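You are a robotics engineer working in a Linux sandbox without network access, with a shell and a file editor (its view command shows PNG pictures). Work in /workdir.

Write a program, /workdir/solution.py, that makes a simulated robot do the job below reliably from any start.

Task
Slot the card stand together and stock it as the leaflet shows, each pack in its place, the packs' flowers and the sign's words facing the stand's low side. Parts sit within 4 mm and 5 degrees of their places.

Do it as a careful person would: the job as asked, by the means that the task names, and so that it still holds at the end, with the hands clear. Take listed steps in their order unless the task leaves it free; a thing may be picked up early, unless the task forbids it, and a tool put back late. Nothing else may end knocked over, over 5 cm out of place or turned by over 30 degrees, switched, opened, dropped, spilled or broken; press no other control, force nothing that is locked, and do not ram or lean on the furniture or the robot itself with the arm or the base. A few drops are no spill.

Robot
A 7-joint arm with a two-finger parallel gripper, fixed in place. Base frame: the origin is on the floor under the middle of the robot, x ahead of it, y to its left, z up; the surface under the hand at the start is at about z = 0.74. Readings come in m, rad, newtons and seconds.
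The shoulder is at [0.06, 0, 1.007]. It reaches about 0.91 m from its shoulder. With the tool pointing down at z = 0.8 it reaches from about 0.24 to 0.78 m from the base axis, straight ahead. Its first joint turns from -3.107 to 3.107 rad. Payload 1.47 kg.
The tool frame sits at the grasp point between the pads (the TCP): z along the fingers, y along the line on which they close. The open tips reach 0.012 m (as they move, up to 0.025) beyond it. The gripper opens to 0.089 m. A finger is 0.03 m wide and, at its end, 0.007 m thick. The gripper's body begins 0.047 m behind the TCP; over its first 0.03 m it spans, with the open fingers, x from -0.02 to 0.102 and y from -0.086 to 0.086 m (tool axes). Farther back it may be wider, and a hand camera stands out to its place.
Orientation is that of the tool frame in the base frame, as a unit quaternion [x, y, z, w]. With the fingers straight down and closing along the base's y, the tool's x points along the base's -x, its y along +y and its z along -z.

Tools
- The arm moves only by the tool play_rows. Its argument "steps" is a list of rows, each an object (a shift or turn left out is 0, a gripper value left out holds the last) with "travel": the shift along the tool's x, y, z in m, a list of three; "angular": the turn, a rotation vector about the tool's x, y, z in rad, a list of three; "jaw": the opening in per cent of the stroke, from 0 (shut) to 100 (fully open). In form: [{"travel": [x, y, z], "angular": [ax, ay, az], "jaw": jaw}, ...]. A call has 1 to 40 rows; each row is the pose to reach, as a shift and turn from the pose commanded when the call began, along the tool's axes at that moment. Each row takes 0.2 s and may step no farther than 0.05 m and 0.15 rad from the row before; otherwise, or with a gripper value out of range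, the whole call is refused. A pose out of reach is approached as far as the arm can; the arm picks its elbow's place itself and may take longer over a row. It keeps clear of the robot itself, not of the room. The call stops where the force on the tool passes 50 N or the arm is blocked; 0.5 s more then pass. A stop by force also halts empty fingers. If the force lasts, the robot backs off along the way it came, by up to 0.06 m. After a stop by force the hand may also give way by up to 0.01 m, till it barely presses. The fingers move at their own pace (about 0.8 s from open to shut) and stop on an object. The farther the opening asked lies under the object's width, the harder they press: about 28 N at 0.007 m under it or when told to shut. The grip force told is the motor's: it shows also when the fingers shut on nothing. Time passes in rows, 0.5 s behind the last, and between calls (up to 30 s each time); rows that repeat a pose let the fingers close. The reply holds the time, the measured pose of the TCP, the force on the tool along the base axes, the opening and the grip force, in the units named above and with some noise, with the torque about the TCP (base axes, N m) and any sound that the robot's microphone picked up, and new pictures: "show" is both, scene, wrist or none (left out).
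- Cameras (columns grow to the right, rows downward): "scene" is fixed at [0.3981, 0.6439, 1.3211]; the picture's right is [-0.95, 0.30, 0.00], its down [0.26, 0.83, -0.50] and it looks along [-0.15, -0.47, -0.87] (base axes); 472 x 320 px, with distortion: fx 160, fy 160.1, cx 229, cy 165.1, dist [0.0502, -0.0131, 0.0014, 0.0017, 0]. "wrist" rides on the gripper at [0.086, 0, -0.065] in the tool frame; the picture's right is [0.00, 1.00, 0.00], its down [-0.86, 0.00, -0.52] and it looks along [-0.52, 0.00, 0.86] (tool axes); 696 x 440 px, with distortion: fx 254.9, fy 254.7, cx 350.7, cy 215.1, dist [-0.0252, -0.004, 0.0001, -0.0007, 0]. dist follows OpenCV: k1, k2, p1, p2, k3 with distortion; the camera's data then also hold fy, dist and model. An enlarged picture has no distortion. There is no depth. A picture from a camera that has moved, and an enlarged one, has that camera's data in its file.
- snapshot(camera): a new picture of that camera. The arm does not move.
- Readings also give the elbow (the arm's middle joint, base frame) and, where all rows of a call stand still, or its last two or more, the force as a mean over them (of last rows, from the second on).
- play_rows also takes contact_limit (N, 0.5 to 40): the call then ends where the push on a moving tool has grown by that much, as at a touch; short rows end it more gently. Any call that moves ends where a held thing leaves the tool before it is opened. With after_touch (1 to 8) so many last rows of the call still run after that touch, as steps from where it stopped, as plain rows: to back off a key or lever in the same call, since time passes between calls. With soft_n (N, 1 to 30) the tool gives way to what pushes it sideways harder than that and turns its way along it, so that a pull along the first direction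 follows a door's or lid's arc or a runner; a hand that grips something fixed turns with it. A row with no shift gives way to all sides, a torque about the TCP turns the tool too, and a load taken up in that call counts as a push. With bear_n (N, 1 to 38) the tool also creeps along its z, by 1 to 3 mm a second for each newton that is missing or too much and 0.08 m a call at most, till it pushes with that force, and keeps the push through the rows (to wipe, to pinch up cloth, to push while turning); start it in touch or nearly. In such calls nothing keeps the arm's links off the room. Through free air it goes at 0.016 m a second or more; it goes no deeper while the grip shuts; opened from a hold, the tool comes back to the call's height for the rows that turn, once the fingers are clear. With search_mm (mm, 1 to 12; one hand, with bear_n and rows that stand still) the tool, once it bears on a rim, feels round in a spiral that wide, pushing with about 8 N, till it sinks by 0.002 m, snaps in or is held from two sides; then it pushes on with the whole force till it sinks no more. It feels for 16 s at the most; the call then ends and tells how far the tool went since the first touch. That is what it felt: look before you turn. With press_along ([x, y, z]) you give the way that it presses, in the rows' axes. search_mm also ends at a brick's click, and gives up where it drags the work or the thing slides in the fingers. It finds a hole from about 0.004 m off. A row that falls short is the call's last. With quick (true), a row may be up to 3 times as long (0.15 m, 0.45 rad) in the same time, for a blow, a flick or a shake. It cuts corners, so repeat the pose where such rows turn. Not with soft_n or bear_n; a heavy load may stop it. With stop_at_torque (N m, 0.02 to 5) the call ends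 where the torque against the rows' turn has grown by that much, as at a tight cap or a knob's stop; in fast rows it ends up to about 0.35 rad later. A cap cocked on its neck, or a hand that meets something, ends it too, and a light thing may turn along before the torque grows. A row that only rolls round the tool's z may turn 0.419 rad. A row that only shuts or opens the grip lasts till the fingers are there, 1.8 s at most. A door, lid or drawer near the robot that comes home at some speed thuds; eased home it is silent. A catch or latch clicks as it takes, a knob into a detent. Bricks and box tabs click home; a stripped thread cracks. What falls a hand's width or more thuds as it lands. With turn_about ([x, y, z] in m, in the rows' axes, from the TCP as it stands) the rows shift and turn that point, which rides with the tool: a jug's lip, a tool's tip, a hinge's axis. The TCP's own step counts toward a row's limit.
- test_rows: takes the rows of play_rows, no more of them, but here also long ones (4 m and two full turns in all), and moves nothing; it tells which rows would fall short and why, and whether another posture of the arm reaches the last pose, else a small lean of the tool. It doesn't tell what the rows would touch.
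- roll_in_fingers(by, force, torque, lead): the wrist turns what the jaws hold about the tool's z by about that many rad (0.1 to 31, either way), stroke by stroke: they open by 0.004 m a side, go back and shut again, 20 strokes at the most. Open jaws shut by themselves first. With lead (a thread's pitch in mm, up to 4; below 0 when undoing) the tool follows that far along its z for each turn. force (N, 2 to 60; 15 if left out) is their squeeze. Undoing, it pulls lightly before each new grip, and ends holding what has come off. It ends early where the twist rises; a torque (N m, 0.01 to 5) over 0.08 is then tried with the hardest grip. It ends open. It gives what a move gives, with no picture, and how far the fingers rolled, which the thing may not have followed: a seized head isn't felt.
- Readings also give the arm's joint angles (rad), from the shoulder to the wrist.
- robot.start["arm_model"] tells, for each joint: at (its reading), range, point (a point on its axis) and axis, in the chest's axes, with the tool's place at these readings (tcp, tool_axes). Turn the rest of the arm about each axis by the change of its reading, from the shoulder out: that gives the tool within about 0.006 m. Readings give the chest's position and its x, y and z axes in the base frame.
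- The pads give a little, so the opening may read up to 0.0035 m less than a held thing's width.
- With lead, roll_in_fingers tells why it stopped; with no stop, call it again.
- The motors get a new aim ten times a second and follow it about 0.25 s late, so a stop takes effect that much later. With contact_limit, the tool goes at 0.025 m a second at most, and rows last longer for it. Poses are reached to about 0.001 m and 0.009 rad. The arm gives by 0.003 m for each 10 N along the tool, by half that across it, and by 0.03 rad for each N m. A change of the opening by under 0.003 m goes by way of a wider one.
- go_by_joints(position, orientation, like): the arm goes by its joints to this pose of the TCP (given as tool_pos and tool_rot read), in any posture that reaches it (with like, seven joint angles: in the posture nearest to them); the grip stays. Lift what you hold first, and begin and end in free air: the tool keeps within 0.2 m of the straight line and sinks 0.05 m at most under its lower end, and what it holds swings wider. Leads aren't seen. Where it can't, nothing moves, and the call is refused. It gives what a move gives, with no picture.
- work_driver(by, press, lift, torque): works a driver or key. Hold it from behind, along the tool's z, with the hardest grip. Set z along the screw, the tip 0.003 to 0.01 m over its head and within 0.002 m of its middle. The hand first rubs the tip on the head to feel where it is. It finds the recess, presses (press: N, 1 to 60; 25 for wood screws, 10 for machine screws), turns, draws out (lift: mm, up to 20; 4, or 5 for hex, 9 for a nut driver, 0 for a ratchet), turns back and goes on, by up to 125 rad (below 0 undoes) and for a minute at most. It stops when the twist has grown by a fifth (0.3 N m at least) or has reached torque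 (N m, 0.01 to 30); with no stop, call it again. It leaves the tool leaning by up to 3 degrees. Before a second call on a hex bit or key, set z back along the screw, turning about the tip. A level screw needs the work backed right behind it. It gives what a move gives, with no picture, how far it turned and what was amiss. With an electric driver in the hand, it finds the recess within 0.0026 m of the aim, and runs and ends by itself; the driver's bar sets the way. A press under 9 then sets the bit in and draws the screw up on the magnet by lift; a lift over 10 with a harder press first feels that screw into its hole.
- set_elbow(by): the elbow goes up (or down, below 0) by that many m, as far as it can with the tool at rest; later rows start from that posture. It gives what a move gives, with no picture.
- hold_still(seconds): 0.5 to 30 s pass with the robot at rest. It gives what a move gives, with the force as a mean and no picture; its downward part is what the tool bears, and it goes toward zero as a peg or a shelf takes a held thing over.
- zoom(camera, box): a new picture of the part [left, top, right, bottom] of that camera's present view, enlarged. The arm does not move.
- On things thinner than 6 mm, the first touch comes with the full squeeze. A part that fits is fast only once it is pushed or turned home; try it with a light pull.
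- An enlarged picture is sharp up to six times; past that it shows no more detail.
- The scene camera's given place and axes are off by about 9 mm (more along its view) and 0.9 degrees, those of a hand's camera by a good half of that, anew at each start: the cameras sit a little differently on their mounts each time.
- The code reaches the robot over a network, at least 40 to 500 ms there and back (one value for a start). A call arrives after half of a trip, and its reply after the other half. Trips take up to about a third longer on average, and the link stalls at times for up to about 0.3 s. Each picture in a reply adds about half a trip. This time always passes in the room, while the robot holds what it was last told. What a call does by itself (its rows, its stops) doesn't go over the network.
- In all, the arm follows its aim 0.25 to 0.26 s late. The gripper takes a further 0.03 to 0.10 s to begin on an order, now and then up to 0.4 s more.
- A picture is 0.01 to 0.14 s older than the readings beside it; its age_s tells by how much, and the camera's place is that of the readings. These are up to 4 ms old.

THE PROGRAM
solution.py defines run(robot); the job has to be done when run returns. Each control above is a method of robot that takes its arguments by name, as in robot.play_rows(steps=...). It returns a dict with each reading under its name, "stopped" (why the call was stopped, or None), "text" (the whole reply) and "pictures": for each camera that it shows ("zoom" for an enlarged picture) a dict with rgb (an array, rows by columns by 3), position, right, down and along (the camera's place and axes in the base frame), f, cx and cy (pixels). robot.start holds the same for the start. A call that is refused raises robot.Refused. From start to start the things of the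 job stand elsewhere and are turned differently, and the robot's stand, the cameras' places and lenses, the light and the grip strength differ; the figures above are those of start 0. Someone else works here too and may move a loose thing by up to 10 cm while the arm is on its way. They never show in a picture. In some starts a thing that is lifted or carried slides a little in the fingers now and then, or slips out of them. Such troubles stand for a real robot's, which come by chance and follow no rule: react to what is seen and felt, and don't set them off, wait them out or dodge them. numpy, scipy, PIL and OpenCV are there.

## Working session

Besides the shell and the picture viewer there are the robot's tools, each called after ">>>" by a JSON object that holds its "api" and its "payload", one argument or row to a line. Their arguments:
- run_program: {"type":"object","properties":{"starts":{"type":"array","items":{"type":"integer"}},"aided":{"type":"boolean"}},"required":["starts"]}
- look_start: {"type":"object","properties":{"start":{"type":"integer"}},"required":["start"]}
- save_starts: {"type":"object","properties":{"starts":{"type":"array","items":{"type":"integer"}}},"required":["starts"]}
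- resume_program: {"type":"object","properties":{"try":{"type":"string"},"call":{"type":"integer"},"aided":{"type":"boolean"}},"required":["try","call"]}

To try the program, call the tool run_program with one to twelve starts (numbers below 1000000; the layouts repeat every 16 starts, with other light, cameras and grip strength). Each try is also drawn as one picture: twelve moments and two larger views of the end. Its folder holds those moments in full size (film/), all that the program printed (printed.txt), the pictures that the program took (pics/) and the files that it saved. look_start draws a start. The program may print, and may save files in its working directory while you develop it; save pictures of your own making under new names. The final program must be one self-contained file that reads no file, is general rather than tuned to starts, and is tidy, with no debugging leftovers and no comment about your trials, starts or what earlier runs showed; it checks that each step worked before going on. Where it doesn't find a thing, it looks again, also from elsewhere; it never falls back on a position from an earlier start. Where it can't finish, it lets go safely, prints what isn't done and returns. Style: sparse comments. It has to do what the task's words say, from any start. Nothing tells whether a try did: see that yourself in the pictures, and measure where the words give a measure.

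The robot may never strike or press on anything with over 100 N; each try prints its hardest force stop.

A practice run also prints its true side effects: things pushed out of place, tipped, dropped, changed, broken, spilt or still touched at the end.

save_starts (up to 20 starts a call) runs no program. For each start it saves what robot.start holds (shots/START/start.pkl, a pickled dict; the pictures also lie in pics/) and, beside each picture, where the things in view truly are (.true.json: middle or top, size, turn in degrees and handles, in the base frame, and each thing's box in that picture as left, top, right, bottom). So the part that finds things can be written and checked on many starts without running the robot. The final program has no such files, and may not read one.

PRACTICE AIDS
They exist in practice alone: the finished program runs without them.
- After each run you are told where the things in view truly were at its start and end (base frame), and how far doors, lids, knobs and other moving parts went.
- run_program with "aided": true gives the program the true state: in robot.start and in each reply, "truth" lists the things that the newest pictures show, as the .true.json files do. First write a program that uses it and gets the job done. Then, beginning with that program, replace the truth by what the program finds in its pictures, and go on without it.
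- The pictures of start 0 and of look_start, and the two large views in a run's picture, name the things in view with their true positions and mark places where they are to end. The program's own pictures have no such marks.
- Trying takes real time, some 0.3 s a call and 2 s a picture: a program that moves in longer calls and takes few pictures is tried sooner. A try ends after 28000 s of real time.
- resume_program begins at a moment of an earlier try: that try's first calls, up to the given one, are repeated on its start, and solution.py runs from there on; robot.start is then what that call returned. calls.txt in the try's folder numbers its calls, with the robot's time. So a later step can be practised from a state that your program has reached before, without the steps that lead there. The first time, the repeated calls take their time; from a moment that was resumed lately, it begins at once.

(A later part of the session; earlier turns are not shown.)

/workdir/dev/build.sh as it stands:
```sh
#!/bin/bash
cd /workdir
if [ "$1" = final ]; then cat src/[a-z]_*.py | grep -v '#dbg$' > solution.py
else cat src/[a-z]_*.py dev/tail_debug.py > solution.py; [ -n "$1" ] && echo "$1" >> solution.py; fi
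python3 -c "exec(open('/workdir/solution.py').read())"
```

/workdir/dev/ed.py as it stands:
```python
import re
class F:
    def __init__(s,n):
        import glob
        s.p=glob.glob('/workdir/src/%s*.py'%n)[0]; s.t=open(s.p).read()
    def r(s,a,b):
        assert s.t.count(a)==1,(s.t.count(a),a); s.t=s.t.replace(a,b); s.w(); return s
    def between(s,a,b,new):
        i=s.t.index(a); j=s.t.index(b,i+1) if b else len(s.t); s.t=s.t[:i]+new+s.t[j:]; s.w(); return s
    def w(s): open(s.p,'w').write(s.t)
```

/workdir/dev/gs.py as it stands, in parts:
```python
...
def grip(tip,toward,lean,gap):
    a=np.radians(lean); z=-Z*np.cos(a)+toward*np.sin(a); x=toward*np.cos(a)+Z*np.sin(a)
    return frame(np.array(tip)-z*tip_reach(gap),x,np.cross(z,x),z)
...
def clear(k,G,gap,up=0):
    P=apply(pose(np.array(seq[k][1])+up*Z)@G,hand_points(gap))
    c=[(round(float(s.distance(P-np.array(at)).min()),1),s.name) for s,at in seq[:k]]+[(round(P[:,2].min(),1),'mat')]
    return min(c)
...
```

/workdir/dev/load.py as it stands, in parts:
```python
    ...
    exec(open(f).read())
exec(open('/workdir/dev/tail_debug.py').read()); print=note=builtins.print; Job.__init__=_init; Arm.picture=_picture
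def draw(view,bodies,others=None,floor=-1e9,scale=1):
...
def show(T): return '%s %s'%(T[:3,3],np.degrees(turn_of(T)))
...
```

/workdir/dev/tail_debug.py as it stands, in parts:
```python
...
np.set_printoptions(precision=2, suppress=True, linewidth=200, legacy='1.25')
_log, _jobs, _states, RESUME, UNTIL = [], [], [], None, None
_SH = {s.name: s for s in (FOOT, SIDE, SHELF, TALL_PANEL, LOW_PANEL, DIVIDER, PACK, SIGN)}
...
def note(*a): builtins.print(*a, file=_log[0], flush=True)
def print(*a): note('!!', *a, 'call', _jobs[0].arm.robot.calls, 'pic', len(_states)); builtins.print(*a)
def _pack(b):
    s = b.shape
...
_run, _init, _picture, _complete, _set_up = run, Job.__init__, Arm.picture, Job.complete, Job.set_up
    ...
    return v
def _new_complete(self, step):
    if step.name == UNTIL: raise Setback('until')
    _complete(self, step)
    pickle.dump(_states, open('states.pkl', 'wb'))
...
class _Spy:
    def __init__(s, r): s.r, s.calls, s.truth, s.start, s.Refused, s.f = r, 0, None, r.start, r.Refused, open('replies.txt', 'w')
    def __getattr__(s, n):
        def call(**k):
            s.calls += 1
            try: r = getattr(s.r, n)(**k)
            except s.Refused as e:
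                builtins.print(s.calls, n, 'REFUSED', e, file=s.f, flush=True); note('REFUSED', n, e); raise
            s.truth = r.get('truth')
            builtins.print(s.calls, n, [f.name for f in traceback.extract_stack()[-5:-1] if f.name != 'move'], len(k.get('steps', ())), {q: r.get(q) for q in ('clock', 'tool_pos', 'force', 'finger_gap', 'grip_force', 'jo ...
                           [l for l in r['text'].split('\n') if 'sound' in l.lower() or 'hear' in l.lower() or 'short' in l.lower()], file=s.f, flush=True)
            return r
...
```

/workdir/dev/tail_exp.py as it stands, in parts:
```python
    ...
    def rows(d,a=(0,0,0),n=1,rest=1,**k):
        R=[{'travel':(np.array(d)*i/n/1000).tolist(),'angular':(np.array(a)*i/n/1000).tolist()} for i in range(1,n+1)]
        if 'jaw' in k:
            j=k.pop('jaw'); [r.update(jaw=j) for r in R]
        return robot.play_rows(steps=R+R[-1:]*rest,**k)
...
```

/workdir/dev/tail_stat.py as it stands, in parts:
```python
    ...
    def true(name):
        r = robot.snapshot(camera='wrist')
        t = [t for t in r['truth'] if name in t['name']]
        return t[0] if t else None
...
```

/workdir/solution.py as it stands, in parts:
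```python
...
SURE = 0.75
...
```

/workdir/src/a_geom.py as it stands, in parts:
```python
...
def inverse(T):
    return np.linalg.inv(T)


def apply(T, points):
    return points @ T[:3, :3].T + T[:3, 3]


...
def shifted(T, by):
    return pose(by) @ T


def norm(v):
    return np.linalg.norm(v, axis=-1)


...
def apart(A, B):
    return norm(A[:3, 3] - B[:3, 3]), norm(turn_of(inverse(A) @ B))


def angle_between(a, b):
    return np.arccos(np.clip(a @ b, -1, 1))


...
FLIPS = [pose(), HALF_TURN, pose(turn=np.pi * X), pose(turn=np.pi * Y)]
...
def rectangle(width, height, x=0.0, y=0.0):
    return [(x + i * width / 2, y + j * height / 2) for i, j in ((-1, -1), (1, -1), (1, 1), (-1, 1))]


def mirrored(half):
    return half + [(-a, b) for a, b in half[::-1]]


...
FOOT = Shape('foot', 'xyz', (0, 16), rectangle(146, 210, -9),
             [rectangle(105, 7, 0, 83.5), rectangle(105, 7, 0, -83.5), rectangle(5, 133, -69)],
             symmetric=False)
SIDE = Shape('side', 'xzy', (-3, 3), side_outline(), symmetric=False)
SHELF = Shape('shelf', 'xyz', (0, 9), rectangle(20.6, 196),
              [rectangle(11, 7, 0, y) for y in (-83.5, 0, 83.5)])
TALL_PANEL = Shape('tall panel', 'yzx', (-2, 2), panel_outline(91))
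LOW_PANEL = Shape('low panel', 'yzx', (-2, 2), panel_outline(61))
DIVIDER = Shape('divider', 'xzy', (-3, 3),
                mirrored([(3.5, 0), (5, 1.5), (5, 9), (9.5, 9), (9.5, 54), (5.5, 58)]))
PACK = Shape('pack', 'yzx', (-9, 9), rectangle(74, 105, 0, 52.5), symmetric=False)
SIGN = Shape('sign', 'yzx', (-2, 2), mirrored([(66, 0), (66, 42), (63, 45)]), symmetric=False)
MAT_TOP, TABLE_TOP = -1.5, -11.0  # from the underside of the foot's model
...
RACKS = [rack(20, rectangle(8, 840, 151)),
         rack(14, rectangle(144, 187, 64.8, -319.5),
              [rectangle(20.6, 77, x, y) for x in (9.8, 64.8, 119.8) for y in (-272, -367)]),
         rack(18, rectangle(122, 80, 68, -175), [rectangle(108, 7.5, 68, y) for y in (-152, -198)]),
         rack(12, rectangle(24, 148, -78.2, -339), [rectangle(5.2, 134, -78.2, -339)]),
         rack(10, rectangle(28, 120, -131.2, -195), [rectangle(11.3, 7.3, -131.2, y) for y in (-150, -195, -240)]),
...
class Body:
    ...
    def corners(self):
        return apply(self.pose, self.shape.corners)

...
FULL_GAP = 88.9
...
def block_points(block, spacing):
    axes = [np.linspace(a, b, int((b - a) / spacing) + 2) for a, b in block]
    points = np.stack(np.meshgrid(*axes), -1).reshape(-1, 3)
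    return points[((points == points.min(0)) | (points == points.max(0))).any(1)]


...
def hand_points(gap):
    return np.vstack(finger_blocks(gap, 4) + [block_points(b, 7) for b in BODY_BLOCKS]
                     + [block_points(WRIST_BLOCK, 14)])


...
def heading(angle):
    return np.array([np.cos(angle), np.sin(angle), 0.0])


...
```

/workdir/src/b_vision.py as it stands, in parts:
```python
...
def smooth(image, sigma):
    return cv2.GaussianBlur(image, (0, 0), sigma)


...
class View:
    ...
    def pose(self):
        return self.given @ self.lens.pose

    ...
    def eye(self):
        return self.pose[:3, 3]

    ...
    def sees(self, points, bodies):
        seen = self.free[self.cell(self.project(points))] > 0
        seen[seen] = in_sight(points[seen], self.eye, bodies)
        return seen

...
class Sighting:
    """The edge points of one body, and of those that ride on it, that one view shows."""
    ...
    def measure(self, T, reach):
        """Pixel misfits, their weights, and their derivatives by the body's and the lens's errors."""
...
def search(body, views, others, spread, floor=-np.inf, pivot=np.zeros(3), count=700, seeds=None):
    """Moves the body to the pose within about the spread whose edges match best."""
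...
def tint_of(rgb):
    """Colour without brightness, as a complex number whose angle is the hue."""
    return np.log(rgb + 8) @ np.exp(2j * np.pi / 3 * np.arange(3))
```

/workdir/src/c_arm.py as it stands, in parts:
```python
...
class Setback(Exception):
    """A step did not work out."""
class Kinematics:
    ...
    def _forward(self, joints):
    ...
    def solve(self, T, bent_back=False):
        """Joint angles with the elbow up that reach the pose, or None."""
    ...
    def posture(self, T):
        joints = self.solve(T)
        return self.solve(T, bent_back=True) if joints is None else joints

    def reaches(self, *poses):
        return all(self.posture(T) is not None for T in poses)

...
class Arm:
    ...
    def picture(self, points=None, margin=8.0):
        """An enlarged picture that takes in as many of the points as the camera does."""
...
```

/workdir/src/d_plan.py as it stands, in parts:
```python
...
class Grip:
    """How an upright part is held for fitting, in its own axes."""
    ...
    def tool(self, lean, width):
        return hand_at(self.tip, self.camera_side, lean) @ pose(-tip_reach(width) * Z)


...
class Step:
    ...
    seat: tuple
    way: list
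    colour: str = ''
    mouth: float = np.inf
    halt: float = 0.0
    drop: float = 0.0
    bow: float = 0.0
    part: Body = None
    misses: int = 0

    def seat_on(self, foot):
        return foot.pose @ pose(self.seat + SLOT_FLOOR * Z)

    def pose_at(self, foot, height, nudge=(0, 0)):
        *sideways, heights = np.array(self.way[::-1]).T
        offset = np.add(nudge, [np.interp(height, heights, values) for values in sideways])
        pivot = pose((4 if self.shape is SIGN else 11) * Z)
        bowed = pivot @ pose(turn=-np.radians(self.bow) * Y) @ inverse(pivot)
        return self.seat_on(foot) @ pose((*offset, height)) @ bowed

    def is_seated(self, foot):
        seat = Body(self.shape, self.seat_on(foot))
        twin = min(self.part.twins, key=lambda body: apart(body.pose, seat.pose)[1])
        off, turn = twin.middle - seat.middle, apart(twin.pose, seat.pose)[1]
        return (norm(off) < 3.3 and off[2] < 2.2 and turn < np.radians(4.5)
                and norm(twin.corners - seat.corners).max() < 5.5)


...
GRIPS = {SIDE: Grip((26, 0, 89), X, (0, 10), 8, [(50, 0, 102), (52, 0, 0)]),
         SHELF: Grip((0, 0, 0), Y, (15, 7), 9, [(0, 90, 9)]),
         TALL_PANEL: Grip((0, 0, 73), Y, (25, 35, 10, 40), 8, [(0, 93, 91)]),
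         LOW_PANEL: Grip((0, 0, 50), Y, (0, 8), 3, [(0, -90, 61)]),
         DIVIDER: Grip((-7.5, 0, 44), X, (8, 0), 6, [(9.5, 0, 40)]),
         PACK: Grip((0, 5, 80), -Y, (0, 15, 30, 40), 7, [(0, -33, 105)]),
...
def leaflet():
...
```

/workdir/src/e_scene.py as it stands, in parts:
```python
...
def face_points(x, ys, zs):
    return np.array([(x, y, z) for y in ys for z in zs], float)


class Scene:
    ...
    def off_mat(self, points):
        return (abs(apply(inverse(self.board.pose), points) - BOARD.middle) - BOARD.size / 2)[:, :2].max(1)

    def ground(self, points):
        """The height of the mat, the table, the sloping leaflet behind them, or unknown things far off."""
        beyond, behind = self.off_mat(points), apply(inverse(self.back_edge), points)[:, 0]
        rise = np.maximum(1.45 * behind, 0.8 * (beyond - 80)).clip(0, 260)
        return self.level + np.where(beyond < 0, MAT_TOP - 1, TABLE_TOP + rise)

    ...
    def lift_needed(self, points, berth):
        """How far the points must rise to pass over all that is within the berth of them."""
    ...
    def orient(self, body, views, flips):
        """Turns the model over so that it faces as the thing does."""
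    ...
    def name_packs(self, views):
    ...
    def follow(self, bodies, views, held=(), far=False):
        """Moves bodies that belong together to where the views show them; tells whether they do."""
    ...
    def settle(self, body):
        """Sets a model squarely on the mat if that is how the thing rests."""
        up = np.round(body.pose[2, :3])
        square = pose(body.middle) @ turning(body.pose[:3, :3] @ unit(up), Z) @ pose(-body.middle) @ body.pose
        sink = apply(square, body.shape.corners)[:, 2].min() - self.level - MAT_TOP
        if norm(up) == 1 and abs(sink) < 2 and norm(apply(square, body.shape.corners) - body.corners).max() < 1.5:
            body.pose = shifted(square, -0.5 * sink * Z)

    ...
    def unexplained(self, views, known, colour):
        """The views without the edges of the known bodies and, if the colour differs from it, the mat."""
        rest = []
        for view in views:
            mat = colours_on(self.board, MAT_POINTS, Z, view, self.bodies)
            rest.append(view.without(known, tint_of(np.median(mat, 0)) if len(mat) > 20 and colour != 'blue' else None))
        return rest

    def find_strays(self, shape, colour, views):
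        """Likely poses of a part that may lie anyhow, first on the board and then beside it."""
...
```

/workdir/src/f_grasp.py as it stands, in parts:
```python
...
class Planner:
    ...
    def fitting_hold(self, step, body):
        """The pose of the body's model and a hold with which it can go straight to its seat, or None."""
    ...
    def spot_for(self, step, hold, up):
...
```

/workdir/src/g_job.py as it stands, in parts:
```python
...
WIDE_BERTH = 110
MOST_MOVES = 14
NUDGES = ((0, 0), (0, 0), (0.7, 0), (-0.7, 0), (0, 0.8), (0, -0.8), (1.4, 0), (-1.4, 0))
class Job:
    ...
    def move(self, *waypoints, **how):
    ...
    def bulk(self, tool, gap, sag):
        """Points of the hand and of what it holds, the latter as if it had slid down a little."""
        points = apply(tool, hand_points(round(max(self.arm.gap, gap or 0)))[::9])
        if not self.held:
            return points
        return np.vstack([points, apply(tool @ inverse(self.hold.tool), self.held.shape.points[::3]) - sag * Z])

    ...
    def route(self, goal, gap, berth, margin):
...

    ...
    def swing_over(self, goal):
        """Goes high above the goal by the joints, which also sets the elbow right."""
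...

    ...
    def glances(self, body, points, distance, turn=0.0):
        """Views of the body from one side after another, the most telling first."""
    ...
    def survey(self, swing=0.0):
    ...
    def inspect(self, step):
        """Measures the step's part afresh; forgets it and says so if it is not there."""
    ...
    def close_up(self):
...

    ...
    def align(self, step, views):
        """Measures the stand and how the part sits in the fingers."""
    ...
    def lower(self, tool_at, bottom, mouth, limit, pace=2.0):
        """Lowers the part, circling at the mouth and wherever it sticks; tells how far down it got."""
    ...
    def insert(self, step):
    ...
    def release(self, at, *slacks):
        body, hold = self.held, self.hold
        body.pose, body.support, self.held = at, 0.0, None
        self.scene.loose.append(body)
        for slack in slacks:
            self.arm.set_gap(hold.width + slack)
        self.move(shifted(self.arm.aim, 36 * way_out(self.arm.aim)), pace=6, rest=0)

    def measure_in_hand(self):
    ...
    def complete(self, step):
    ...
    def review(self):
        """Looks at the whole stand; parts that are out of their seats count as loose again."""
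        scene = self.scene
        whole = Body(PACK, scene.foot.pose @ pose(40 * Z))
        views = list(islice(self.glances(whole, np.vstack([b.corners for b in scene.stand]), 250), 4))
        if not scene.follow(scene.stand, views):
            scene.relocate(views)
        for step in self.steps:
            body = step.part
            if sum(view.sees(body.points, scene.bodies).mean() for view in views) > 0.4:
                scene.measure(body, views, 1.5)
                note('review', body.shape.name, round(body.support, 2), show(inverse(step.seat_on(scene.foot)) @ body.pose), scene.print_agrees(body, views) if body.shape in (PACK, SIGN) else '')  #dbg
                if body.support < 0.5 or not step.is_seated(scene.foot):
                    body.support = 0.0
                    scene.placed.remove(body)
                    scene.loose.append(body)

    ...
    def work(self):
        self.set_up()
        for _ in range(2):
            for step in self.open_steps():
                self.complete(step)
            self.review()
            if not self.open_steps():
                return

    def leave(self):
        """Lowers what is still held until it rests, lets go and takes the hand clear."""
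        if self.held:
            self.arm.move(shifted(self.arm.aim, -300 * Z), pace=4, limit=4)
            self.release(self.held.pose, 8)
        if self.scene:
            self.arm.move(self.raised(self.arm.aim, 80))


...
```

```bash
cd /workdir && cat > /tmp/e7.py <<'E'
import sys; sys.path.insert(0,'/workdir/dev')
from ed import F
a=F('a')
a.r("mirrored([(66, 0), (66, 42), (63, 45)])","mirrored([(64, 0), (65, 1), (65, 43), (62, 46)])").r("rectangle(5, 133, -69)","rectangle(5, 131, -69)").r("rectangle(5.2, 134, -78.2, -339)","rectangle(5.2, 132, -78.2, -339)")
b=F('b')
b.between("class Watch","def colours_on",'''class Watch:
    """A close-up of a part's corner as it was grasped, which tells later whether it has slid."""

    def __init__(self, body, view, others, axis):
        self.in_hand = inverse(view.tool) @ body.pose
        self.sighting = sighting = Sighting(body, view, others)
        self.misfit, _, _, hits = sighting.measure(body.pose, 1.0)
        self.clear = (hits > 0.9) & (sighting.weights == 1) & (abs(sighting.tangents @ axis) > 0.9)

    def has_slid(self, view, others):
        sighting, T = copy(self.sighting), view.tool @ self.in_hand
        sighting.view = view
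        watched = self.clear & view.sees(apply(T, sighting.points), others)
        if not watched.any():
            return False
        misfit, weights, slopes, _ = sighting.measure(T, 1.0)
        steady = (weights > 0) & (abs(misfit - self.misfit) < 0.5 * norm(slopes[:, :3]))
        note('  watch', watched.sum(), round(steady[watched].mean(), 2))  #dbg
        return steady[watched].mean() < 0.4


''')
b.r("bare = (abs(tint_of(smooth(self.rgb, 1.0)) - tint) < 0.15).astype(np.uint8) * self.free","bare = self.free * (abs(tint_of(smooth(self.rgb, 1.0)) - tint) < 0.15) * (self.rgb.max(2) < 240)")
c=F('c')
c.between("    def _forward","    def solve",'''    def _forward(self, joints):
        T, axes, points = np.eye(4), [], []
        for axis, point, angle in zip(self.axes, self.points, joints - self.rest):
            axes.append(T[:3, :3] @ axis)
            points.append(apply(T, point))
            link = pose(turn=axis * angle)
            link[:3, 3] = point - link[:3, :3] @ point
            T = T @ link
        return T @ self.tool, np.array(axes), np.array(points)

    def forearm(self, joints):
        """Points under the forearm, from the wrist to the elbow."""
        elbow, wrist = self._forward(joints)[2][[3, 5]]
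        dome = np.array([-Z] + [0.87 * heading(k * np.pi / 4) - 0.5 * Z for k in range(8)])
        return np.vstack([wrist + s * (elbow - wrist) + (75 + 50 * s) * dome for s in np.linspace(0, 1, 8)])

''')
c.r("reached, slopes = self._forward(joints)","reached, axes, points = self._forward(joints)")
c.r("slopes = slopes * ease","slopes = np.vstack([np.cross(axes, reached[:3, 3] - points).T / 300, axes.T]) * ease")
c.r('''
    def reaches_easily(self, *poses):
        return all(self.solve(T) is not None for T in poses)
''','')
c.r('''    def take_posture''','''    def raise_elbow(self):
        if abs(self.reply['joint angles'][2]) > 0.6:
            self.reply = self.robot.set_elbow(by=0.3)
            note('  elbow', self.reply['joint angles'], self.reply['stopped'], show(inverse(self.aim) @ self.pose))  #dbg

    def take_posture''')
d=F('d')
d.r("[(50, 0, 102), (52, 0, 0)]","(23, 0, 135)").r("[(0, 90, 9)]","(0, 90, 9)").r("[(0, 93, 91)]","(0, 93, 91)").r("[(0, -90, 61)]","(0, -90, 61)").r("[(9.5, 0, 40)]","(9.5, 0, 40)").r("[(0, -33, 105)]","(0, 35, 105)").r("Grip((0, 54, 32), -Y, (40,), 3, [(0, -60, 45)])","Grip((0, 53, 32), -Y, (40,), 3, (0, -60, 46))").r("watched: list","watched: tuple")
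d.r("height, nudge=(0, 0)):","height):").r("np.add(nudge, [np.interp(height, heights, values) for values in sideways])","[np.interp(height, heights, values) for values in sideways]")
e=F('e')
e.between("    def ground","        points = points[points[:, 2] <",'''    def ground(self, points, stray=None):
        """The height of the mat, the table, the sloping leaflet behind them, or unknown things far off.

        A stray part shows that the table is free as far out as it lies.
        """
        beyond, behind = self.off_mat(points), apply(inverse(self.back_edge), points)[:, 0]
        rise = np.maximum(1.45 * behind, 0.8 * (beyond - 80))
        if stray:
            rise -= (self.ground(stray.corners) - stray.corners[:, 2]).max(initial=0)
        return self.level + np.where(beyond < 0, MAT_TOP, TABLE_TOP + rise.clip(0, 260)) - 1

    def clearance(self, points, ignored=None, enough=12.0):
        least = min(enough, (points[:, 2] - self.ground(points, ignored)).min())
''')
e.r("face_points(0, range(-50, 51, 10), [45])","face_points(0, range(-50, 51, 10), [46])")
f=F('f')
f.r('''    def has_room(''','''    def reaches(self, *poses, easily=False):
        """Whether the arm can take these poses with the forearm clear of everything."""
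        k = self.kinematics
        postures = (k.solve(T) if easily else k.posture(T) for T in poses)
        return all(joints is not None and self.scene.lift_needed(k.forearm(joints), 10) < 0 for joints in postures)

    def has_room(''')
f.r("k, scene, shape, usual = self.kinematics, self.scene,","scene, shape, usual = self.scene,")
f.r("(reaches, margin, slack), T","(easily, margin, slack), T").r("((k.reaches_easily, 1.4, 14), (k.reaches, 1.2, 8), (k.reaches, 0.5, 4))","((True, 1.4, 14), (False, 1.2, 8), (False, 0.5, 4))")
f.r("and reaches(grasp, shifted(grasp, (shape.size[2] + 15) * Z), seated)):","and self.reaches(grasp, shifted(grasp, (shape.size[2] + 15) * Z), seated, easily=easily)):")
f.r("self.kinematics.reaches(body.pose @ found","self.reaches(body.pose @ found").r("self.kinematics.reaches_easily(body.pose @ hold.tool)","self.reaches(body.pose @ hold.tool, easily=True)")
f.r("self.kinematics.reaches_easily(T @ hold.tool, shifted(T, 80 * Z) @ hold.tool)","self.reaches(T @ hold.tool, shifted(T, 80 * Z) @ hold.tool, easily=True)")
f.r("lowest = apply(tool, hand_points(width))[:, 2].min() - self.scene.level - MAT_TOP - 0.3","""hand = apply(tool, hand_points(width))
        lowest = hand[:, 2].min() - self.scene.ground(hand, body)[hand[:, 2].argmin()] - 1.3""")
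f.r("        body, tried = step.part, []\n","        body, tried = step.part, list(self.bad_spots)\n").r("self.scene, self.kinematics = scene, kinematics","self.scene, self.kinematics, self.bad_spots = scene, kinematics, []")
g=F('g')
g.r("NUDGES = ((0, 0), (0, 0), (0.7, 0), (-0.7, 0), (0, 0.8), (0, -0.8), (1.4, 0), (-1.4, 0))\n","")
g.between("    def bulk","    def raised",'''    def bulk(self, tool, gap, sag):
        """Points of the hand, of a low forearm, and of what is held as if it had slid down a little."""
        points = [apply(tool, hand_points(round(max(self.arm.gap, gap or 0)))[::9])]
        joints = self.kinematics.posture(tool) if tool[2, 2] > -0.87 else None
        if joints is not None:
            points.append(self.kinematics.forearm(joints))
        if self.held:
            points.append(apply(tool @ inverse(self.hold.tool), self.held.shape.points[::3]) - sag * Z)
        return np.vstack(points)

''')
g.between("    def travel","    def swing_over",'''    def approach(self, goal, gap):
        """Goes to the goal, or as near above it as is clear of everything; tells whether it could."""
        for berth, margin in ((WIDE_BERTH, 20), (25, 20), (15, 12), (10, 6))[bool(self.held):]:
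            path = self.route(goal, gap, berth, margin)
            if self.kinematics.reaches(*path[::2], path[-1]):
                break
        return self.move(*path, gap=gap, rest=3) or (self.swing_over(goal) and self.move(path[-1], gap=gap, rest=3))

    def travel(self, goal, gap=None):
        if not self.approach(goal, gap):
            raise Setback('the arm did not get there')
        self.arm.raise_elbow()

''')
g.r("""        if not self.kinematics.reaches_easily(goal):
            return []""","""        if self.kinematics.solve(goal) is None:
            return []""")
g.r("""        self.travel(goal, None if self.held else FULL_GAP)
        return [arm.picture(points)]""","""        return [arm.picture(points)] if self.approach(goal, None if self.held else FULL_GAP) else []""")
g.r("if self.kinematics.reaches_easily(T)]","if self.planner.reaches(T, easily=True)]")
g.between("    def inspect","    # ---- handling one part",'''    def inspect(self, step):
        """Measures the step's part afresh; forgets it and says so if it is not there."""
        scene, body, expected, views = self.scene, step.part, step.part.pose, []
        near_stand = norm((body.middle - scene.foot.middle)[:2]) < 110
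        points = np.vstack([body.corners - 12, body.corners + 12] + [scene.foot.corners] * int(near_stand))
        others = [other for other in scene.bodies + [scene.board] if other is not body]
        for view in islice(self.glances(body, points, 205, 0.3 * step.misses), 4):
            views.append(view)
            if near_stand:
                scene.follow(scene.stand, views)
            body.pose = expected
            scene.measure(body, scene.unexplained(views, others, step.colour), 3)
            note('  seen', round(body.support, 2), show(inverse(step.seat_on(scene.foot)) @ body.pose))  #dbg
            if body.support > 0.8 and step.is_seated(scene.foot):
                break
            if len(views) >= 3 - (body.pose[2, 2] > 0.999) and not 0.45 < body.support < 0.85:
                break
        if body.support < (0.55 if step.is_seated(scene.foot) else LIKELY):
            scene.loose.remove(body)
            body.pose = expected
            return False
        if body.shape in (PACK, SIGN) or not step.is_seated(scene.foot):
            scene.orient(body, views, FLIPS)
        scene.settle(body)
        scene.name_packs(views)
        return True

    def views_around(self, place, turn):
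        marker = Body(PACK, pose((*place[:2], self.scene.level - 20)))
        box = apply(marker.pose, block_points(((-150, 150), (-150, 150), (20, 120)), 9999))
        return list(self.glances(marker, box, 330, turn))

    def rounds_of_views(self, step):
        places = [step.part.middle, (step.part.middle + self.picked_at) / 2] if step.part else []
        for k, place in enumerate(places + [self.scene.foot.middle]):
            yield self.views_around(place, 0.3 * (step.misses + k))
            yield self.survey((0, 1.2, -1.2)[k] + 0.1 * step.misses)

    def search_for(self, step):
        scene, lost = self.scene, step.part
        for views in filter(None, self.rounds_of_views(step)):
            scene.follow([scene.board] + scene.racks, views)
            scene.follow(scene.stand, views)
            for strays in scene.find_strays(step.shape, step.colour, views):
                for step.part in strays[:2]:
                    scene.loose.append(step.part)
                    if self.inspect(step) and step.part.colour == step.colour:
                        return
        step.part = lost
        step.misses += 6
        raise Setback('it was not found')

''')
g.r("self.held = self.hold = self.watch = None","self.held = self.hold = self.watch = self.picked_at = None")
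g.r("        if body.support < SURE:\n            body.pose = before","        if body.support < LIKELY:\n            body.pose = before")
g.r("np.array(self.hold.grip.watched, float)), 0)","np.array([self.hold.grip.watched])), 0)").r("np.array(hold.grip.watched[0], float)","np.array(hold.grip.watched)")
g.r("        body = step.part\n        if step.is_seated","        body, self.picked_at = step.part, step.part.middle\n        if step.is_seated")
g.r("""        known = step.part in scene.loose""","""            self.picked_at = step.part and step.part.middle
        known = step.part in scene.loose""")
g.between("    def insert","    def release",'''    def insert(self, step):
        foot, views, misses = self.scene.foot, [], 0
        halts = [h for h in (step.way[0][2], step.halt, step.drop or -3) if h]

        def tool_at(height):
            return step.pose_at(foot, height) @ self.hold.tool

        self.travel(tool_at(halts[0]))
        while halts:
            trusted = misses == 1 or (step.misses % 3 == 2 and not misses)  # the close-up may mislead
            if not trusted and self.watch.has_slid(self.close_up(), self.scene.bodies):
                raise Setback('it has slid in the fingers')
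            self.align(step, views)
            limit, pace = (5, 4) if halts[0] == step.way[0][2] else (8, 2)
            short = self.lower(tool_at, halts[0], step.mouth, limit, pace) - max(halts[0], 0)
            if short < (6 if misses == 2 and len(halts) == 1 else 2.2):
                halts.pop(0)
                continue
            misses += 1
            if misses == 3:
                raise Setback('it does not go in')
            views.clear()
            self.move(shifted(self.arm.aim, 5 * Z), pace=2)
        self.release(step.seat_on(foot), self.hold.grip.slack)

''')
g.r("""        self.travel(spot @ self.hold.tool)
""","""        self.planner.bad_spots.append(spot)
        self.travel(spot @ self.hold.tool)
""")
g.r("""        self.release(spot, 3.2,""","""        if apart(spot, self.held.pose)[0] > 40:
            raise Setback('something is in the way')
        self.release(self.planner.bad_spots.pop(), 3.2,""")
E
python3 /tmp/e7.py && grep -n "reaches_easily" src/*.py
cat > dev/lay.py <<'E'
exec(open('/workdir/dev/load.py').read())
def layout(n):
    s=pickle.load(open(f'/workdir/shots/{n}/start.pkl','rb'))
    th=[]
    for c in ('scene','wrist'): th+=json.load(open(f'/workdir/shots/{n}/pics/000_{c}.true.json'))['things']
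    f=[t for t in th if 'low panel' in t['name']][0]
    c=np.array(f['centre'])*1000; yaw=np.radians(f['yaw'])+np.pi/2
    if heading(yaw)@c<0: yaw+=np.pi
    foot=pose(c,yaw*Z)@pose((-13,-280,-31.5))
    return Kinematics(s),foot
LAID={SIDE:[(68,-152,1,0),(68,-198,1,np.pi)],DIVIDER:[(-131,y,2,0) for y in(-150,-195,-240)],SIGN:[(-78,-340,1,0)],
 PACK:[(x,y,1,0) for x in(10,64,120) for y in(-272,-367)],TALL_PANEL:[(x,280,1,0) for x in(50,87,124)],LOW_PANEL:[(13,280,1,0)],SHELF:[(x,280,6,0) for x in(-40,-86,-132)]}
def kit(n):
    k,foot=layout(n); sc=Scene(Body(FOOT,foot)); sc.racks=[Body(r,foot) for r in RACKS]; sc.back_edge=foot@pose(161*X)
    cols=iter(['purple','yellow','orange','pink','green','blue'])
    for sh,L in LAID.items():
        for x,y,z,a in L: sc.loose.append(Body(sh,foot@pose((x,y,z),(a+np.pi*(sh is SIGN))*Z),next(cols) if sh is PACK else '',1))
    return k,sc,Planner(sc,k)
def assign(st,sc,k):
    st.part=min((b for b in sc.loose if (b.shape,b.colour)==(st.shape,st.colour)),key=lambda b:norm(b.middle-k.shoulder))
def place(st,sc):
    sc.loose.remove(st.part); st.part.pose=st.seat_on(sc.foot); sc.placed.append(st.part)
E
cat > dev/plan_test.py <<'E'
exec(open('/workdir/dev/lay.py').read())
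for n in (0,3,4,5,6,10,11,12):
    k,sc,pl=kit(n); out=[]; t=time.time()
    for st in leaflet():
        assign(st,sc,k); r=pl.fitting_hold(st,st.part)
        out.append('NONE' if r is None else '%d%s/%d'%(round(np.degrees(angle_between(r[1].tool[:3,2],-Z))),'m'*(r[1].grip is not GRIPS[st.shape]),r[1].opening-r[1].width+.1))
        if r and st.name in ('sign','low panel','orange pack'):
            st.part.pose=st.pose_at(sc.foot,60); T=pl.spot_for(st,r[1],Z); out.append('none' if T is None else (inverse(sc.foot.pose)@T)[:2,3].round())
        place(st,sc)
    print(n,*out,round(time.time()-t,1))
E
python3 dev/plan_test.py; cat runs/019*/replies.txt | grep travel | python3 -c "
import sys,re,numpy as np,ast
a=np.array([ast.literal_eval(re.search(r'angles.: (\[.*?\])',l)[1]) for l in sys.stdin if 'angles\': [' in l]); print(len(a),np.quantile(abs(a[:,2]),[.5,.8,.9,.95,.99]))"
```

```text
0 0/14 0/14 15/14 15/14 15/14 25/14 25/14 25/14 0/14 [ 13. 280.] 8/14 8/14 8/14 0/14 0/14 0/14 15/14 0/14 0/14 [ -53. -182.] 40/14 [101.  42.] 0.7
3 0/14 0/14 15/14 15/14 15/14 25/14 25/14 25/14 0/14 [ 13. 280.] 8/14 8/14 8/14 0/14 0/14 0/14 15/14 0/14 0/14 [ -53. -182.] 40/14 [124. 280.] 0.7
4 0/14 0/14 15/14 15/14 15/14 25/14 25/14 25/14 0/14 [ 13. 280.] 8/14 8/14 8/14 15/14 0/14 0/14 30/14 0/14 0/14 [ -53. -182.] 40m/14 [ 13. 280.] 0.9
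5 0/14 0/14 15/14 15/14 15/14 25/14 25/14 25/14 0/14 [ 13. 280.] 8/14 8/14 8/14 0/14 0/14 0/14 15/14 0/14 0/14 [ -53. -182.] 40m/14 [ 13. 280.] 0.7
6 0/14 0/14 15/14 15/14 15/14 25/14 25/14 40/14 0/14 [ 13. 280.] 8/14 8/14 8/14 15/14 30/14 0/14 40/14 0/14 0/14 [ -53. -182.] 40/14 [-109.   -0.] 1.6
10 0/14 0/14 15/14 15/14 15/14 25/14 25/14 25/14 0/14 [ 13. 280.] 8/14 8/14 8/14 0/14 0/14 0/14 0/14 0/14 0/14 [ -53. -182.] 40m/14 [124. 280.] 0.6
11 0/14 0/14 15/14 15/14 15/14 25/14 25/14 25/14 0/14 [ 13. 280.] 8/14 8/14 8/14 0/14 0/14 0/14 0/14 0/14 0/14 [ -53. -182.] 40/14 [ 13. 280.] 0.5
12 0/14 0/14 15/14 15/14 15/14 25/14 25/14 25/14 0/14 [ 13. 280.] 8/14 8/14 8/14 15/14 15/14 15/14 30/14 0/14 0/14 [ -53. -182.] 40m/14 [ 13. 280.] 1.2
1426 [0.154   0.363   0.525   0.63625 0.8665 ]
```

```bash
cd /workdir && cat > /tmp/e8.py <<'E'
import sys; sys.path.insert(0,'/workdir/dev')
from ed import F
g=F('g')
g.r("            self.picked_at = step.part and step.part.middle\n","")
g.r("body, self.picked_at = step.part, step.part.middle","body, step.last_rest = step.part, step.part.middle")
g.r("self.held = self.hold = self.watch = self.picked_at = None","self.held = self.hold = self.watch = None")
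g.between("        places = [step.part.middle","    def search_for",'''        places = step.part and step.part.middle, step.last_rest, self.scene.foot.middle
        for place, turn in zip(places, (0, 1.2, -1.2)):
            if place is not None:
                yield self.views_around(place, turn + 0.3 * step.misses)
            yield self.survey(turn + 0.1 * step.misses)

''')
g.r('''            if sum(view.sees(body.points, scene.bodies).mean() for view in views) > 0.4:''','''            if body in scene.placed and sum(view.sees(body.points, scene.bodies).mean() for view in views) > 0.4:''')
g.r('''                    scene.loose.append(body)

    def open_steps''','''                    scene.loose.append(body)
                else:
                    body.pose = step.seat_on(scene.foot)

    def open_steps''')
g.between("        for _ in range(2):\n            for step in self.open_steps","    def leave",'''        for _ in range(len(self.steps) + MOST_REPAIRS):
            step = self.open_steps()[0]
            self.complete(step)
            if step.misses or not self.open_steps():
                self.review()
            if not self.open_steps():
                return

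''')
g.r("MOST_MOVES = 14","MOST_MOVES, MOST_REPAIRS = 14, 10")
F('d').r("    misses: int = 0","    last_rest: np.ndarray = None\n    misses: int = 0")
p='/workdir/dev/tail_debug.py'; t=open(p).read()
t=t.replace("RESUME, UNTIL = [], [], [], None, None","RESUME, UNTIL, DROPS, _arm, _skipped = [], [], [], None, None, None, [], []")
t=t.replace("""    _complete(self, step)
    pickle.dump(_states, open('states.pkl', 'wb'))
""","""    try: _complete(self, step)
    except Setback as e:
        if not DROPS or step.shape in (SIDE, SHELF) or self.held: raise
        print('SKIPPED', step.name); _skipped.append(step.name)
    pickle.dump(_states, open('states.pkl', 'wb'))
_insert, _open = Job.insert, Job.open_steps
def _new_insert(self, step):
    r = self.arm.robot.random
    if DROPS and not step.misses and r.random() < DROPS.get(step.shape.name, 0): _arm[:] = [r.random(), self.hold.width]
    try: _insert(self, step)
    finally: _arm.clear()
Job.insert, Job.open_steps = _new_insert, lambda self: [s for s in _open(self) if s.name not in _skipped]
""")
t=t.replace("open('replies.txt', 'w')\n","open('replies.txt', 'w'); s.random = np.random.default_rng(int(r.start['pictures']['wrist']['rgb'].sum()) if 'wrist' in r.start.get('pictures', ()) else 0)\n")
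t=t.replace("""            s.calls += 1
            try""","""            if _arm and n == 'play_rows' and len(k['steps']) > 5:
                i = int(_arm[0] * (len(k['steps']) - 3)); rows = k['steps'][:i + 2]
                for row in rows[i:]: row['jaw'] = (_arm[1] + 5) / 0.889
                note('INJECT', i, len(k['steps'])); _arm.clear(); call(steps=rows)
                return dict(call(steps=[{'jaw': 0}]), stopped='left the tool')
            s.calls += 1
            try""")
t=t.replace("builtins.print(*a)\ndef _pack","DROPS and 'slipped' in str(a) or builtins.print(*a)\ndef _pack")
open(p,'w').write(t)
E
python3 /tmp/e8.py; dev/build.sh "DROPS={'side':.3,'shelf':.3,'tall panel':.5,'low panel':.7,'divider':.5,'pack':.4,'sign':.8}"
```

```text
(no output)
```

>>> {"api": "run_program", "payload": {
  "starts": [32,35,36,38],
  "aided": true
}}

```text
start 32: the program ran to its end; ended at 1654 s after 775 calls; force stops 0; side effects: none; picture: runs/020_start32/film.png
truly, at the start (base frame, m): stepped side middle [0.571, 0.313, 0.819], turned 45.0 degrees; stepped side middle [0.603, 0.281, 0.819], turned -135.0 degrees; low panel middle [0.226, 0.58, 0.782], turned -45.0 degrees; tall panel middle [0.252, 0.606, 0.797], turned -45.0 degrees; tall panel middle [0.279, 0.632, 0.797], turned -45.0 degrees; tall panel middle [0.305, 0.658, 0.797], turned -45.0 degrees; stand shelf middle [0.189, 0.542, 0.761], turned -44.0 degrees; divider middle [0.429, 0.174, 0.782], turned 45.0 degrees; stand shelf middle [0.156, 0.51, 0.761], turned -47.0 degrees; divider middle [0.46, 0.142, 0.782], turned 45.0 degrees; stand shelf middle [0.124, 0.477, 0.761], turned -44.0 degrees; divider middle [0.492, 0.11, 0.782], turned 45.0 degrees;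 pink card pack middle [0.721, 0.159, 0.804], turned -45.0 degrees; green card pack middle [0.692, 0.265, 0.804], turned -45.0 degrees; yellow card pack middle [0.682, 0.12, 0.804], turned -45.0 degrees; blue card pack middle [0.759, 0.198, 0.804], turned -45.0 degrees
truly, at the end (base frame, m): stepped side middle [0.359, 0.438, 0.82], turned 45.0 degrees; stepped side middle [0.477, 0.318, 0.82], turned 45.0 degrees; low panel middle [0.212, 0.615, 0.852], turned 165.0 degrees; tall panel middle [0.409, 0.369, 0.816], turned -46.0 degrees; tall panel middle [0.427, 0.387, 0.846], turned -45.0 degrees; tall panel middle [0.446, 0.405, 0.876], turned -46.0 degrees; stand shelf middle [0.436, 0.396, 0.859], turned -46.0 degrees; divider middle [0.4, 0.36, 0.824], turned 44.0 degrees; stand shelf middle [0.418, 0.378, 0.829], turned -46.0 degrees; divider middle [0.418, 0.377, 0.854], turned 44.0 degrees; stand shelf middle [0.399, 0.36, 0.799], turned -46.0 degrees; divider middle [0.436, 0.396, 0.884], turned 44.0 degrees; pink card pack middle [0.371, 0.388, 0.856], turned -45.0 degrees; green card pack middle [0.428, 0.33, 0.856], turned -45.0 degrees; yellow card pack middle [0.681, 0.121, 0.804], turned -46.0 degrees; blue card pack middle [0.76, 0.198, 0.804], turned -46.0 degrees
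middle shelf: it is not where it was
low panel: the fingers did not close on it as planned
low panel: the arm did not get there
low panel: the arm did not get there
low panel: the arm did not get there
low panel: the arm did not get there
low panel: the arm did not get there
SKIPPED low panel
front divider: it is not where it was
middle divider: it is not where it was
back divider: it is not where it was
front shelf: the hand cannot get hold of it
front shelf: the hand cannot get hold of it
front shelf: the hand cannot get hold of it
front shelf: the hand cannot get hold of it
front shelf: the hand cannot get hold of it
front shelf: the hand cannot get hold of it
front shelf: the hand cannot get hold of it
Stopped: the front shelf could not be put in its place.
Not done: front shelf, yellow pack, blue pack, purple pack, orange pack, sign.
real 1844 cpu 258

start 35: the program ran to its end; ended at 3033 s after 1455 calls; force stops 0; side effects: card stand pink was dropped, not set down; card stand panel1 was dropped, not set down; card stand green was dropped, not set down; card stand yellow was dropped, not set down; picture: runs/020_start35/film.png
truly, at the start (base frame, m): stepped side middle [0.535, 0.349, 0.819], turned 45.0 degrees; stepped side middle [0.568, 0.316, 0.819], turned -135.0 degrees; low panel middle [0.191, 0.615, 0.782], turned -45.0 degrees; tall panel middle [0.217, 0.641, 0.797], turned -45.0 degrees; tall panel middle [0.243, 0.668, 0.797], turned -45.0 degrees; tall panel middle [0.269, 0.694, 0.797], turned -45.0 degrees; stand shelf middle [0.153, 0.578, 0.761], turned -44.0 degrees; divider middle [0.393, 0.209, 0.782], turned 45.0 degrees; stand shelf middle [0.121, 0.545, 0.761], turned -47.0 degrees; divider middle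 [0.425, 0.177, 0.782], turned 45.0 degrees; stand shelf middle [0.088, 0.513, 0.761], turned -44.0 degrees; divider middle [0.457, 0.146, 0.782], turned 45.0 degrees; pink card pack middle [0.685, 0.194, 0.804], turned -45.0 degrees; green card pack middle [0.657, 0.301, 0.804], turned -45.0 degrees; yellow card pack middle [0.646, 0.156, 0.804], turned -45.0 degrees; blue card pack middle [0.724, 0.233, 0.804], turned -45.0 degrees
truly, at the end (base frame, m): stepped side middle [0.321, 0.468, 0.82], turned 45.0 degrees; stepped side middle [0.44, 0.349, 0.82], turned 45.0 degrees; low panel middle [0.19, 0.614, 0.783], turned -45.0 degrees; tall panel middle [0.371, 0.399, 0.816], turned -45.0 degrees; tall panel middle [0.218, 0.641, 0.792], turned -45.0 degrees; tall panel middle [0.269, 0.694, 0.797], turned -45.0 degrees; stand shelf middle [0.399, 0.427, 0.859], turned -45.0 degrees; divider middle [0.362, 0.391, 0.824], turned -135.0 degrees; stand shelf middle [0.381, 0.409, 0.829], turned -45.0 degrees; divider middle [0.381, 0.408, 0.854], turned 45.0 degrees; stand shelf middle [0.362, 0.391, 0.799], turned -45.0 degrees; pink card pack middle [0.333, 0.419, 0.856], turned -45.0 degrees; green card pack middle [0.391, 0.361, 0.856], turned -45.0 degrees; yellow card pack middle [0.702, 0.187, 0.774], turned -130.0 degrees; blue card pack middle [0.411, 0.38, 0.886], turned -46.0 degrees; purple card pack middle [0.37, 0.456, 0.916], turned -45.0 degrees
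back shelf: it has slid in the fingers
middle tall panel: the hand cannot get hold of it
middle tall panel: the hand cannot get hold of it
middle tall panel: the hand cannot get hold of it
middle tall panel: the hand cannot get hold of it
middle tall panel: the hand cannot get hold of it
middle tall panel: the hand cannot get hold of it
middle tall panel: the hand cannot get hold of it
SKIPPED middle tall panel
back tall panel: the hand cannot get hold of it
back tall panel: the hand cannot get hold of it
back tall panel: the hand cannot get hold of it
back tall panel: the hand cannot get hold of it
back tall panel: the hand cannot get hold of it
back tall panel: the hand cannot get hold of it
back tall panel: the hand cannot get hold of it
back tall panel: the hand cannot get hold of it
SKIPPED back tall panel
low panel: the hand cannot get hold of it
low panel: the hand cannot get hold of it
low panel: the hand cannot get hold of it
low panel: the hand cannot get hold of it
low panel: the hand cannot get hold of it
low panel: the hand cannot get hold of it
low panel: the hand cannot get hold of it
low panel: the hand cannot get hold of it
SKIPPED low panel
yellow pack: the hand cannot get hold of it
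yellow pack: the hand cannot get hold of it
yellow pack: the hand cannot get hold of it
yellow pack: the hand cannot get hold of it
yellow pack: the hand cannot get hold of it
yellow pack: the hand cannot get hold of it
yellow pack: the hand cannot get hold of it
SKIPPED yellow pack
blue pack: it is not where it was
blue pack: the fingers did not close on it as planned
sign: the hand cannot get hold of it
sign: the hand cannot get hold of it
sign: the hand cannot get hold of it
sign: the hand cannot get hold of it
sign: the hand cannot get hold of it
sign: the hand cannot get hold of it
sign: the hand cannot get hold of it
SKIPPED sign
The stand is built and stocked.
real 3234 cpu 652

start 36: the program ran to its end; ended at 2251 s after 1115 calls; force stops 0; side effects: none; picture: runs/020_start36/film.png
truly, at the start (base frame, m): stepped side middle [0.606, 0.207, 0.819], turned 45.0 degrees; stepped side middle [0.639, 0.175, 0.819], turned -135.0 degrees; low panel middle [0.262, 0.474, 0.782], turned -45.0 degrees; tall panel middle [0.288, 0.5, 0.797], turned -45.0 degrees; tall panel middle [0.314, 0.526, 0.797], turned -45.0 degrees; tall panel middle [0.34, 0.552, 0.797], turned -45.0 degrees; stand shelf middle [0.224, 0.436, 0.761], turned -44.0 degrees; divider middle [0.464, 0.068, 0.782], turned 45.0 degrees; stand shelf middle [0.192, 0.404, 0.761], turned -47.0 degrees; divider middle [0.496, 0.036, 0.782], turned 45.0 degrees; stand shelf middle [0.159, 0.371, 0.761], turned -44.0 degrees; divider middle [0.528, 0.004, 0.782], turned 45.0 degrees; pink card pack middle [0.756, 0.053, 0.804], turned -45.0 degrees; green card pack middle [0.728, 0.159, 0.804], turned -45.0 degrees; yellow card pack middle [0.717, 0.014, 0.804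], turned -45.0 degrees; blue card pack middle [0.795, 0.092, 0.804], turned -45.0 degrees
truly, at the end (base frame, m): stepped side middle [0.39, 0.326, 0.82], turned 45.0 degrees; stepped side middle [0.51, 0.207, 0.82], turned 45.0 degrees; low panel middle [0.422, 0.239, 0.801], turned -45.0 degrees; tall panel middle [0.441, 0.257, 0.816], turned -45.0 degrees; tall panel middle [0.459, 0.276, 0.846], turned -45.0 degrees; tall panel middle [0.478, 0.294, 0.876], turned -45.0 degrees; divider middle [0.469, 0.284, 0.884], turned 45.0 degrees; pink card pack middle [0.404, 0.278, 0.856], turned -45.0 degrees; green card pack middle [0.461, 0.218, 0.856], turned -45.0 degrees; yellow card pack middle [0.423, 0.297, 0.886], turned -45.0 degrees; blue card pack middle [0.48, 0.238, 0.886], turned -45.0 degrees; purple card pack middle [0.44, 0.312, 0.916], turned -45.0 degrees; orange card pack middle [0.498, 0.257, 0.916], turned -45.0 degrees; stand sign middle [0.401, 0.218, 0.776], turned -45.0 degrees; card stand leaflet middle [0.705, 0.445, 0.873], turned -51.0 degrees; card stand work board middle [0.447, 0.263, 0.755], turned -45.0 degrees
blue pack: the arm did not get there
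blue pack: it is not where it was
The stand is built and stocked.
real 2501 cpu 396

start 38: the program ran to its end; ended at 3302 s after 1399 calls; force stops 0; side effects: none; picture: runs/020_start38/film.png
truly, at the start (base frame, m): stepped side middle [0.571, 0.384, 0.819], turned 45.0 degrees; stepped side middle [0.603, 0.351, 0.819], turned -135.0 degrees; low panel middle [0.226, 0.651, 0.782], turned -45.0 degrees; tall panel middle [0.252, 0.677, 0.797], turned -45.0 degrees; tall panel middle [0.279, 0.703, 0.797], turned -45.0 degrees; tall panel middle [0.305, 0.729, 0.797], turned -45.0 degrees; stand shelf middle [0.189, 0.613, 0.761], turned -44.0 degrees; divider middle [0.429, 0.245, 0.782], turned 45.0 degrees; stand shelf middle [0.156, 0.581, 0.761], turned -47.0 degrees; divider middle [0.46, 0.213, 0.782], turned 45.0 degrees; stand shelf middle [0.124, 0.548, 0.761], turned -44.0 degrees; divider middle [0.492, 0.181, 0.782], turned 45.0 degrees; pink card pack middle [0.721, 0.23, 0.804], turned -45.0 degrees; green card pack middle [0.692, 0.336, 0.804], turned -45.0 degrees; yellow card pack middle [0.682, 0.191, 0.804], turned -45.0 degrees; blue card pack middle [0.759, 0.269, 0.804], turned -45.0 degrees
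truly, at the end (base frame, m): stepped side middle [0.356, 0.504, 0.82], turned 45.0 degrees; stepped side middle [0.474, 0.385, 0.82], turned 45.0 degrees; low panel middle [0.388, 0.417, 0.801], turned -45.0 degrees; tall panel middle [0.405, 0.435, 0.816], turned -45.0 degrees; tall panel middle [0.425, 0.454, 0.846], turned -45.0 degrees; tall panel middle [0.435, 0.604, 0.766], turned -45.0 degrees; stand shelf middle [0.434, 0.463, 0.859], turned -45.0 degrees; stand shelf middle [0.416, 0.445, 0.829], turned -45.0 degrees; stand shelf middle [0.397, 0.426, 0.799], turned -45.0 degrees; pink card pack middle [0.366, 0.456, 0.856], turned -45.0 degrees; green card pack middle [0.427, 0.396, 0.856], turned -44.0 degrees; yellow card pack middle [0.386, 0.472, 0.886], turned -45.0 degrees; blue card pack middle [0.445, 0.414, 0.886], turned -45.0 degrees; purple card pack middle [0.406, 0.492, 0.916], turned -45.0 degrees; orange card pack middle [0.463, 0.434, 0.916], turned -45.0 degrees; stand sign middle [0.366, 0.396, 0.776], turned 135.0 degrees
front tall panel: it has slid in the fingers
front tall panel: it has slid in the fingers
back tall panel: the hand cannot get hold of it
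back tall panel: the hand cannot get hold of it
back tall panel: the hand cannot get hold of it
back tall panel: the hand cannot get hold of it
back tall panel: the hand cannot get hold of it
back tall panel: the hand cannot get hold of it
back tall panel: the hand cannot get hold of it
SKIPPED back tall panel
front divider: it has slid in the fingers
back divider: the hand cannot get hold of it
back divider: it has slid in the fingers
yellow pack: it has slid in the fingers
yellow pack: it has slid in the fingers
yellow pack: it has slid in the fingers
yellow pack: it has slid in the fingers
purple pack: it is not where it was
sign: the hand cannot get hold of it
sign: the hand cannot get hold of it
sign: the hand cannot get hold of it
sign: the hand cannot get hold of it
sign: the hand cannot get hold of it
sign: the hand cannot get hold of it
sign: the hand cannot get hold of it
SKIPPED sign
The stand is built and stocked.
real 3539 cpu 517
```

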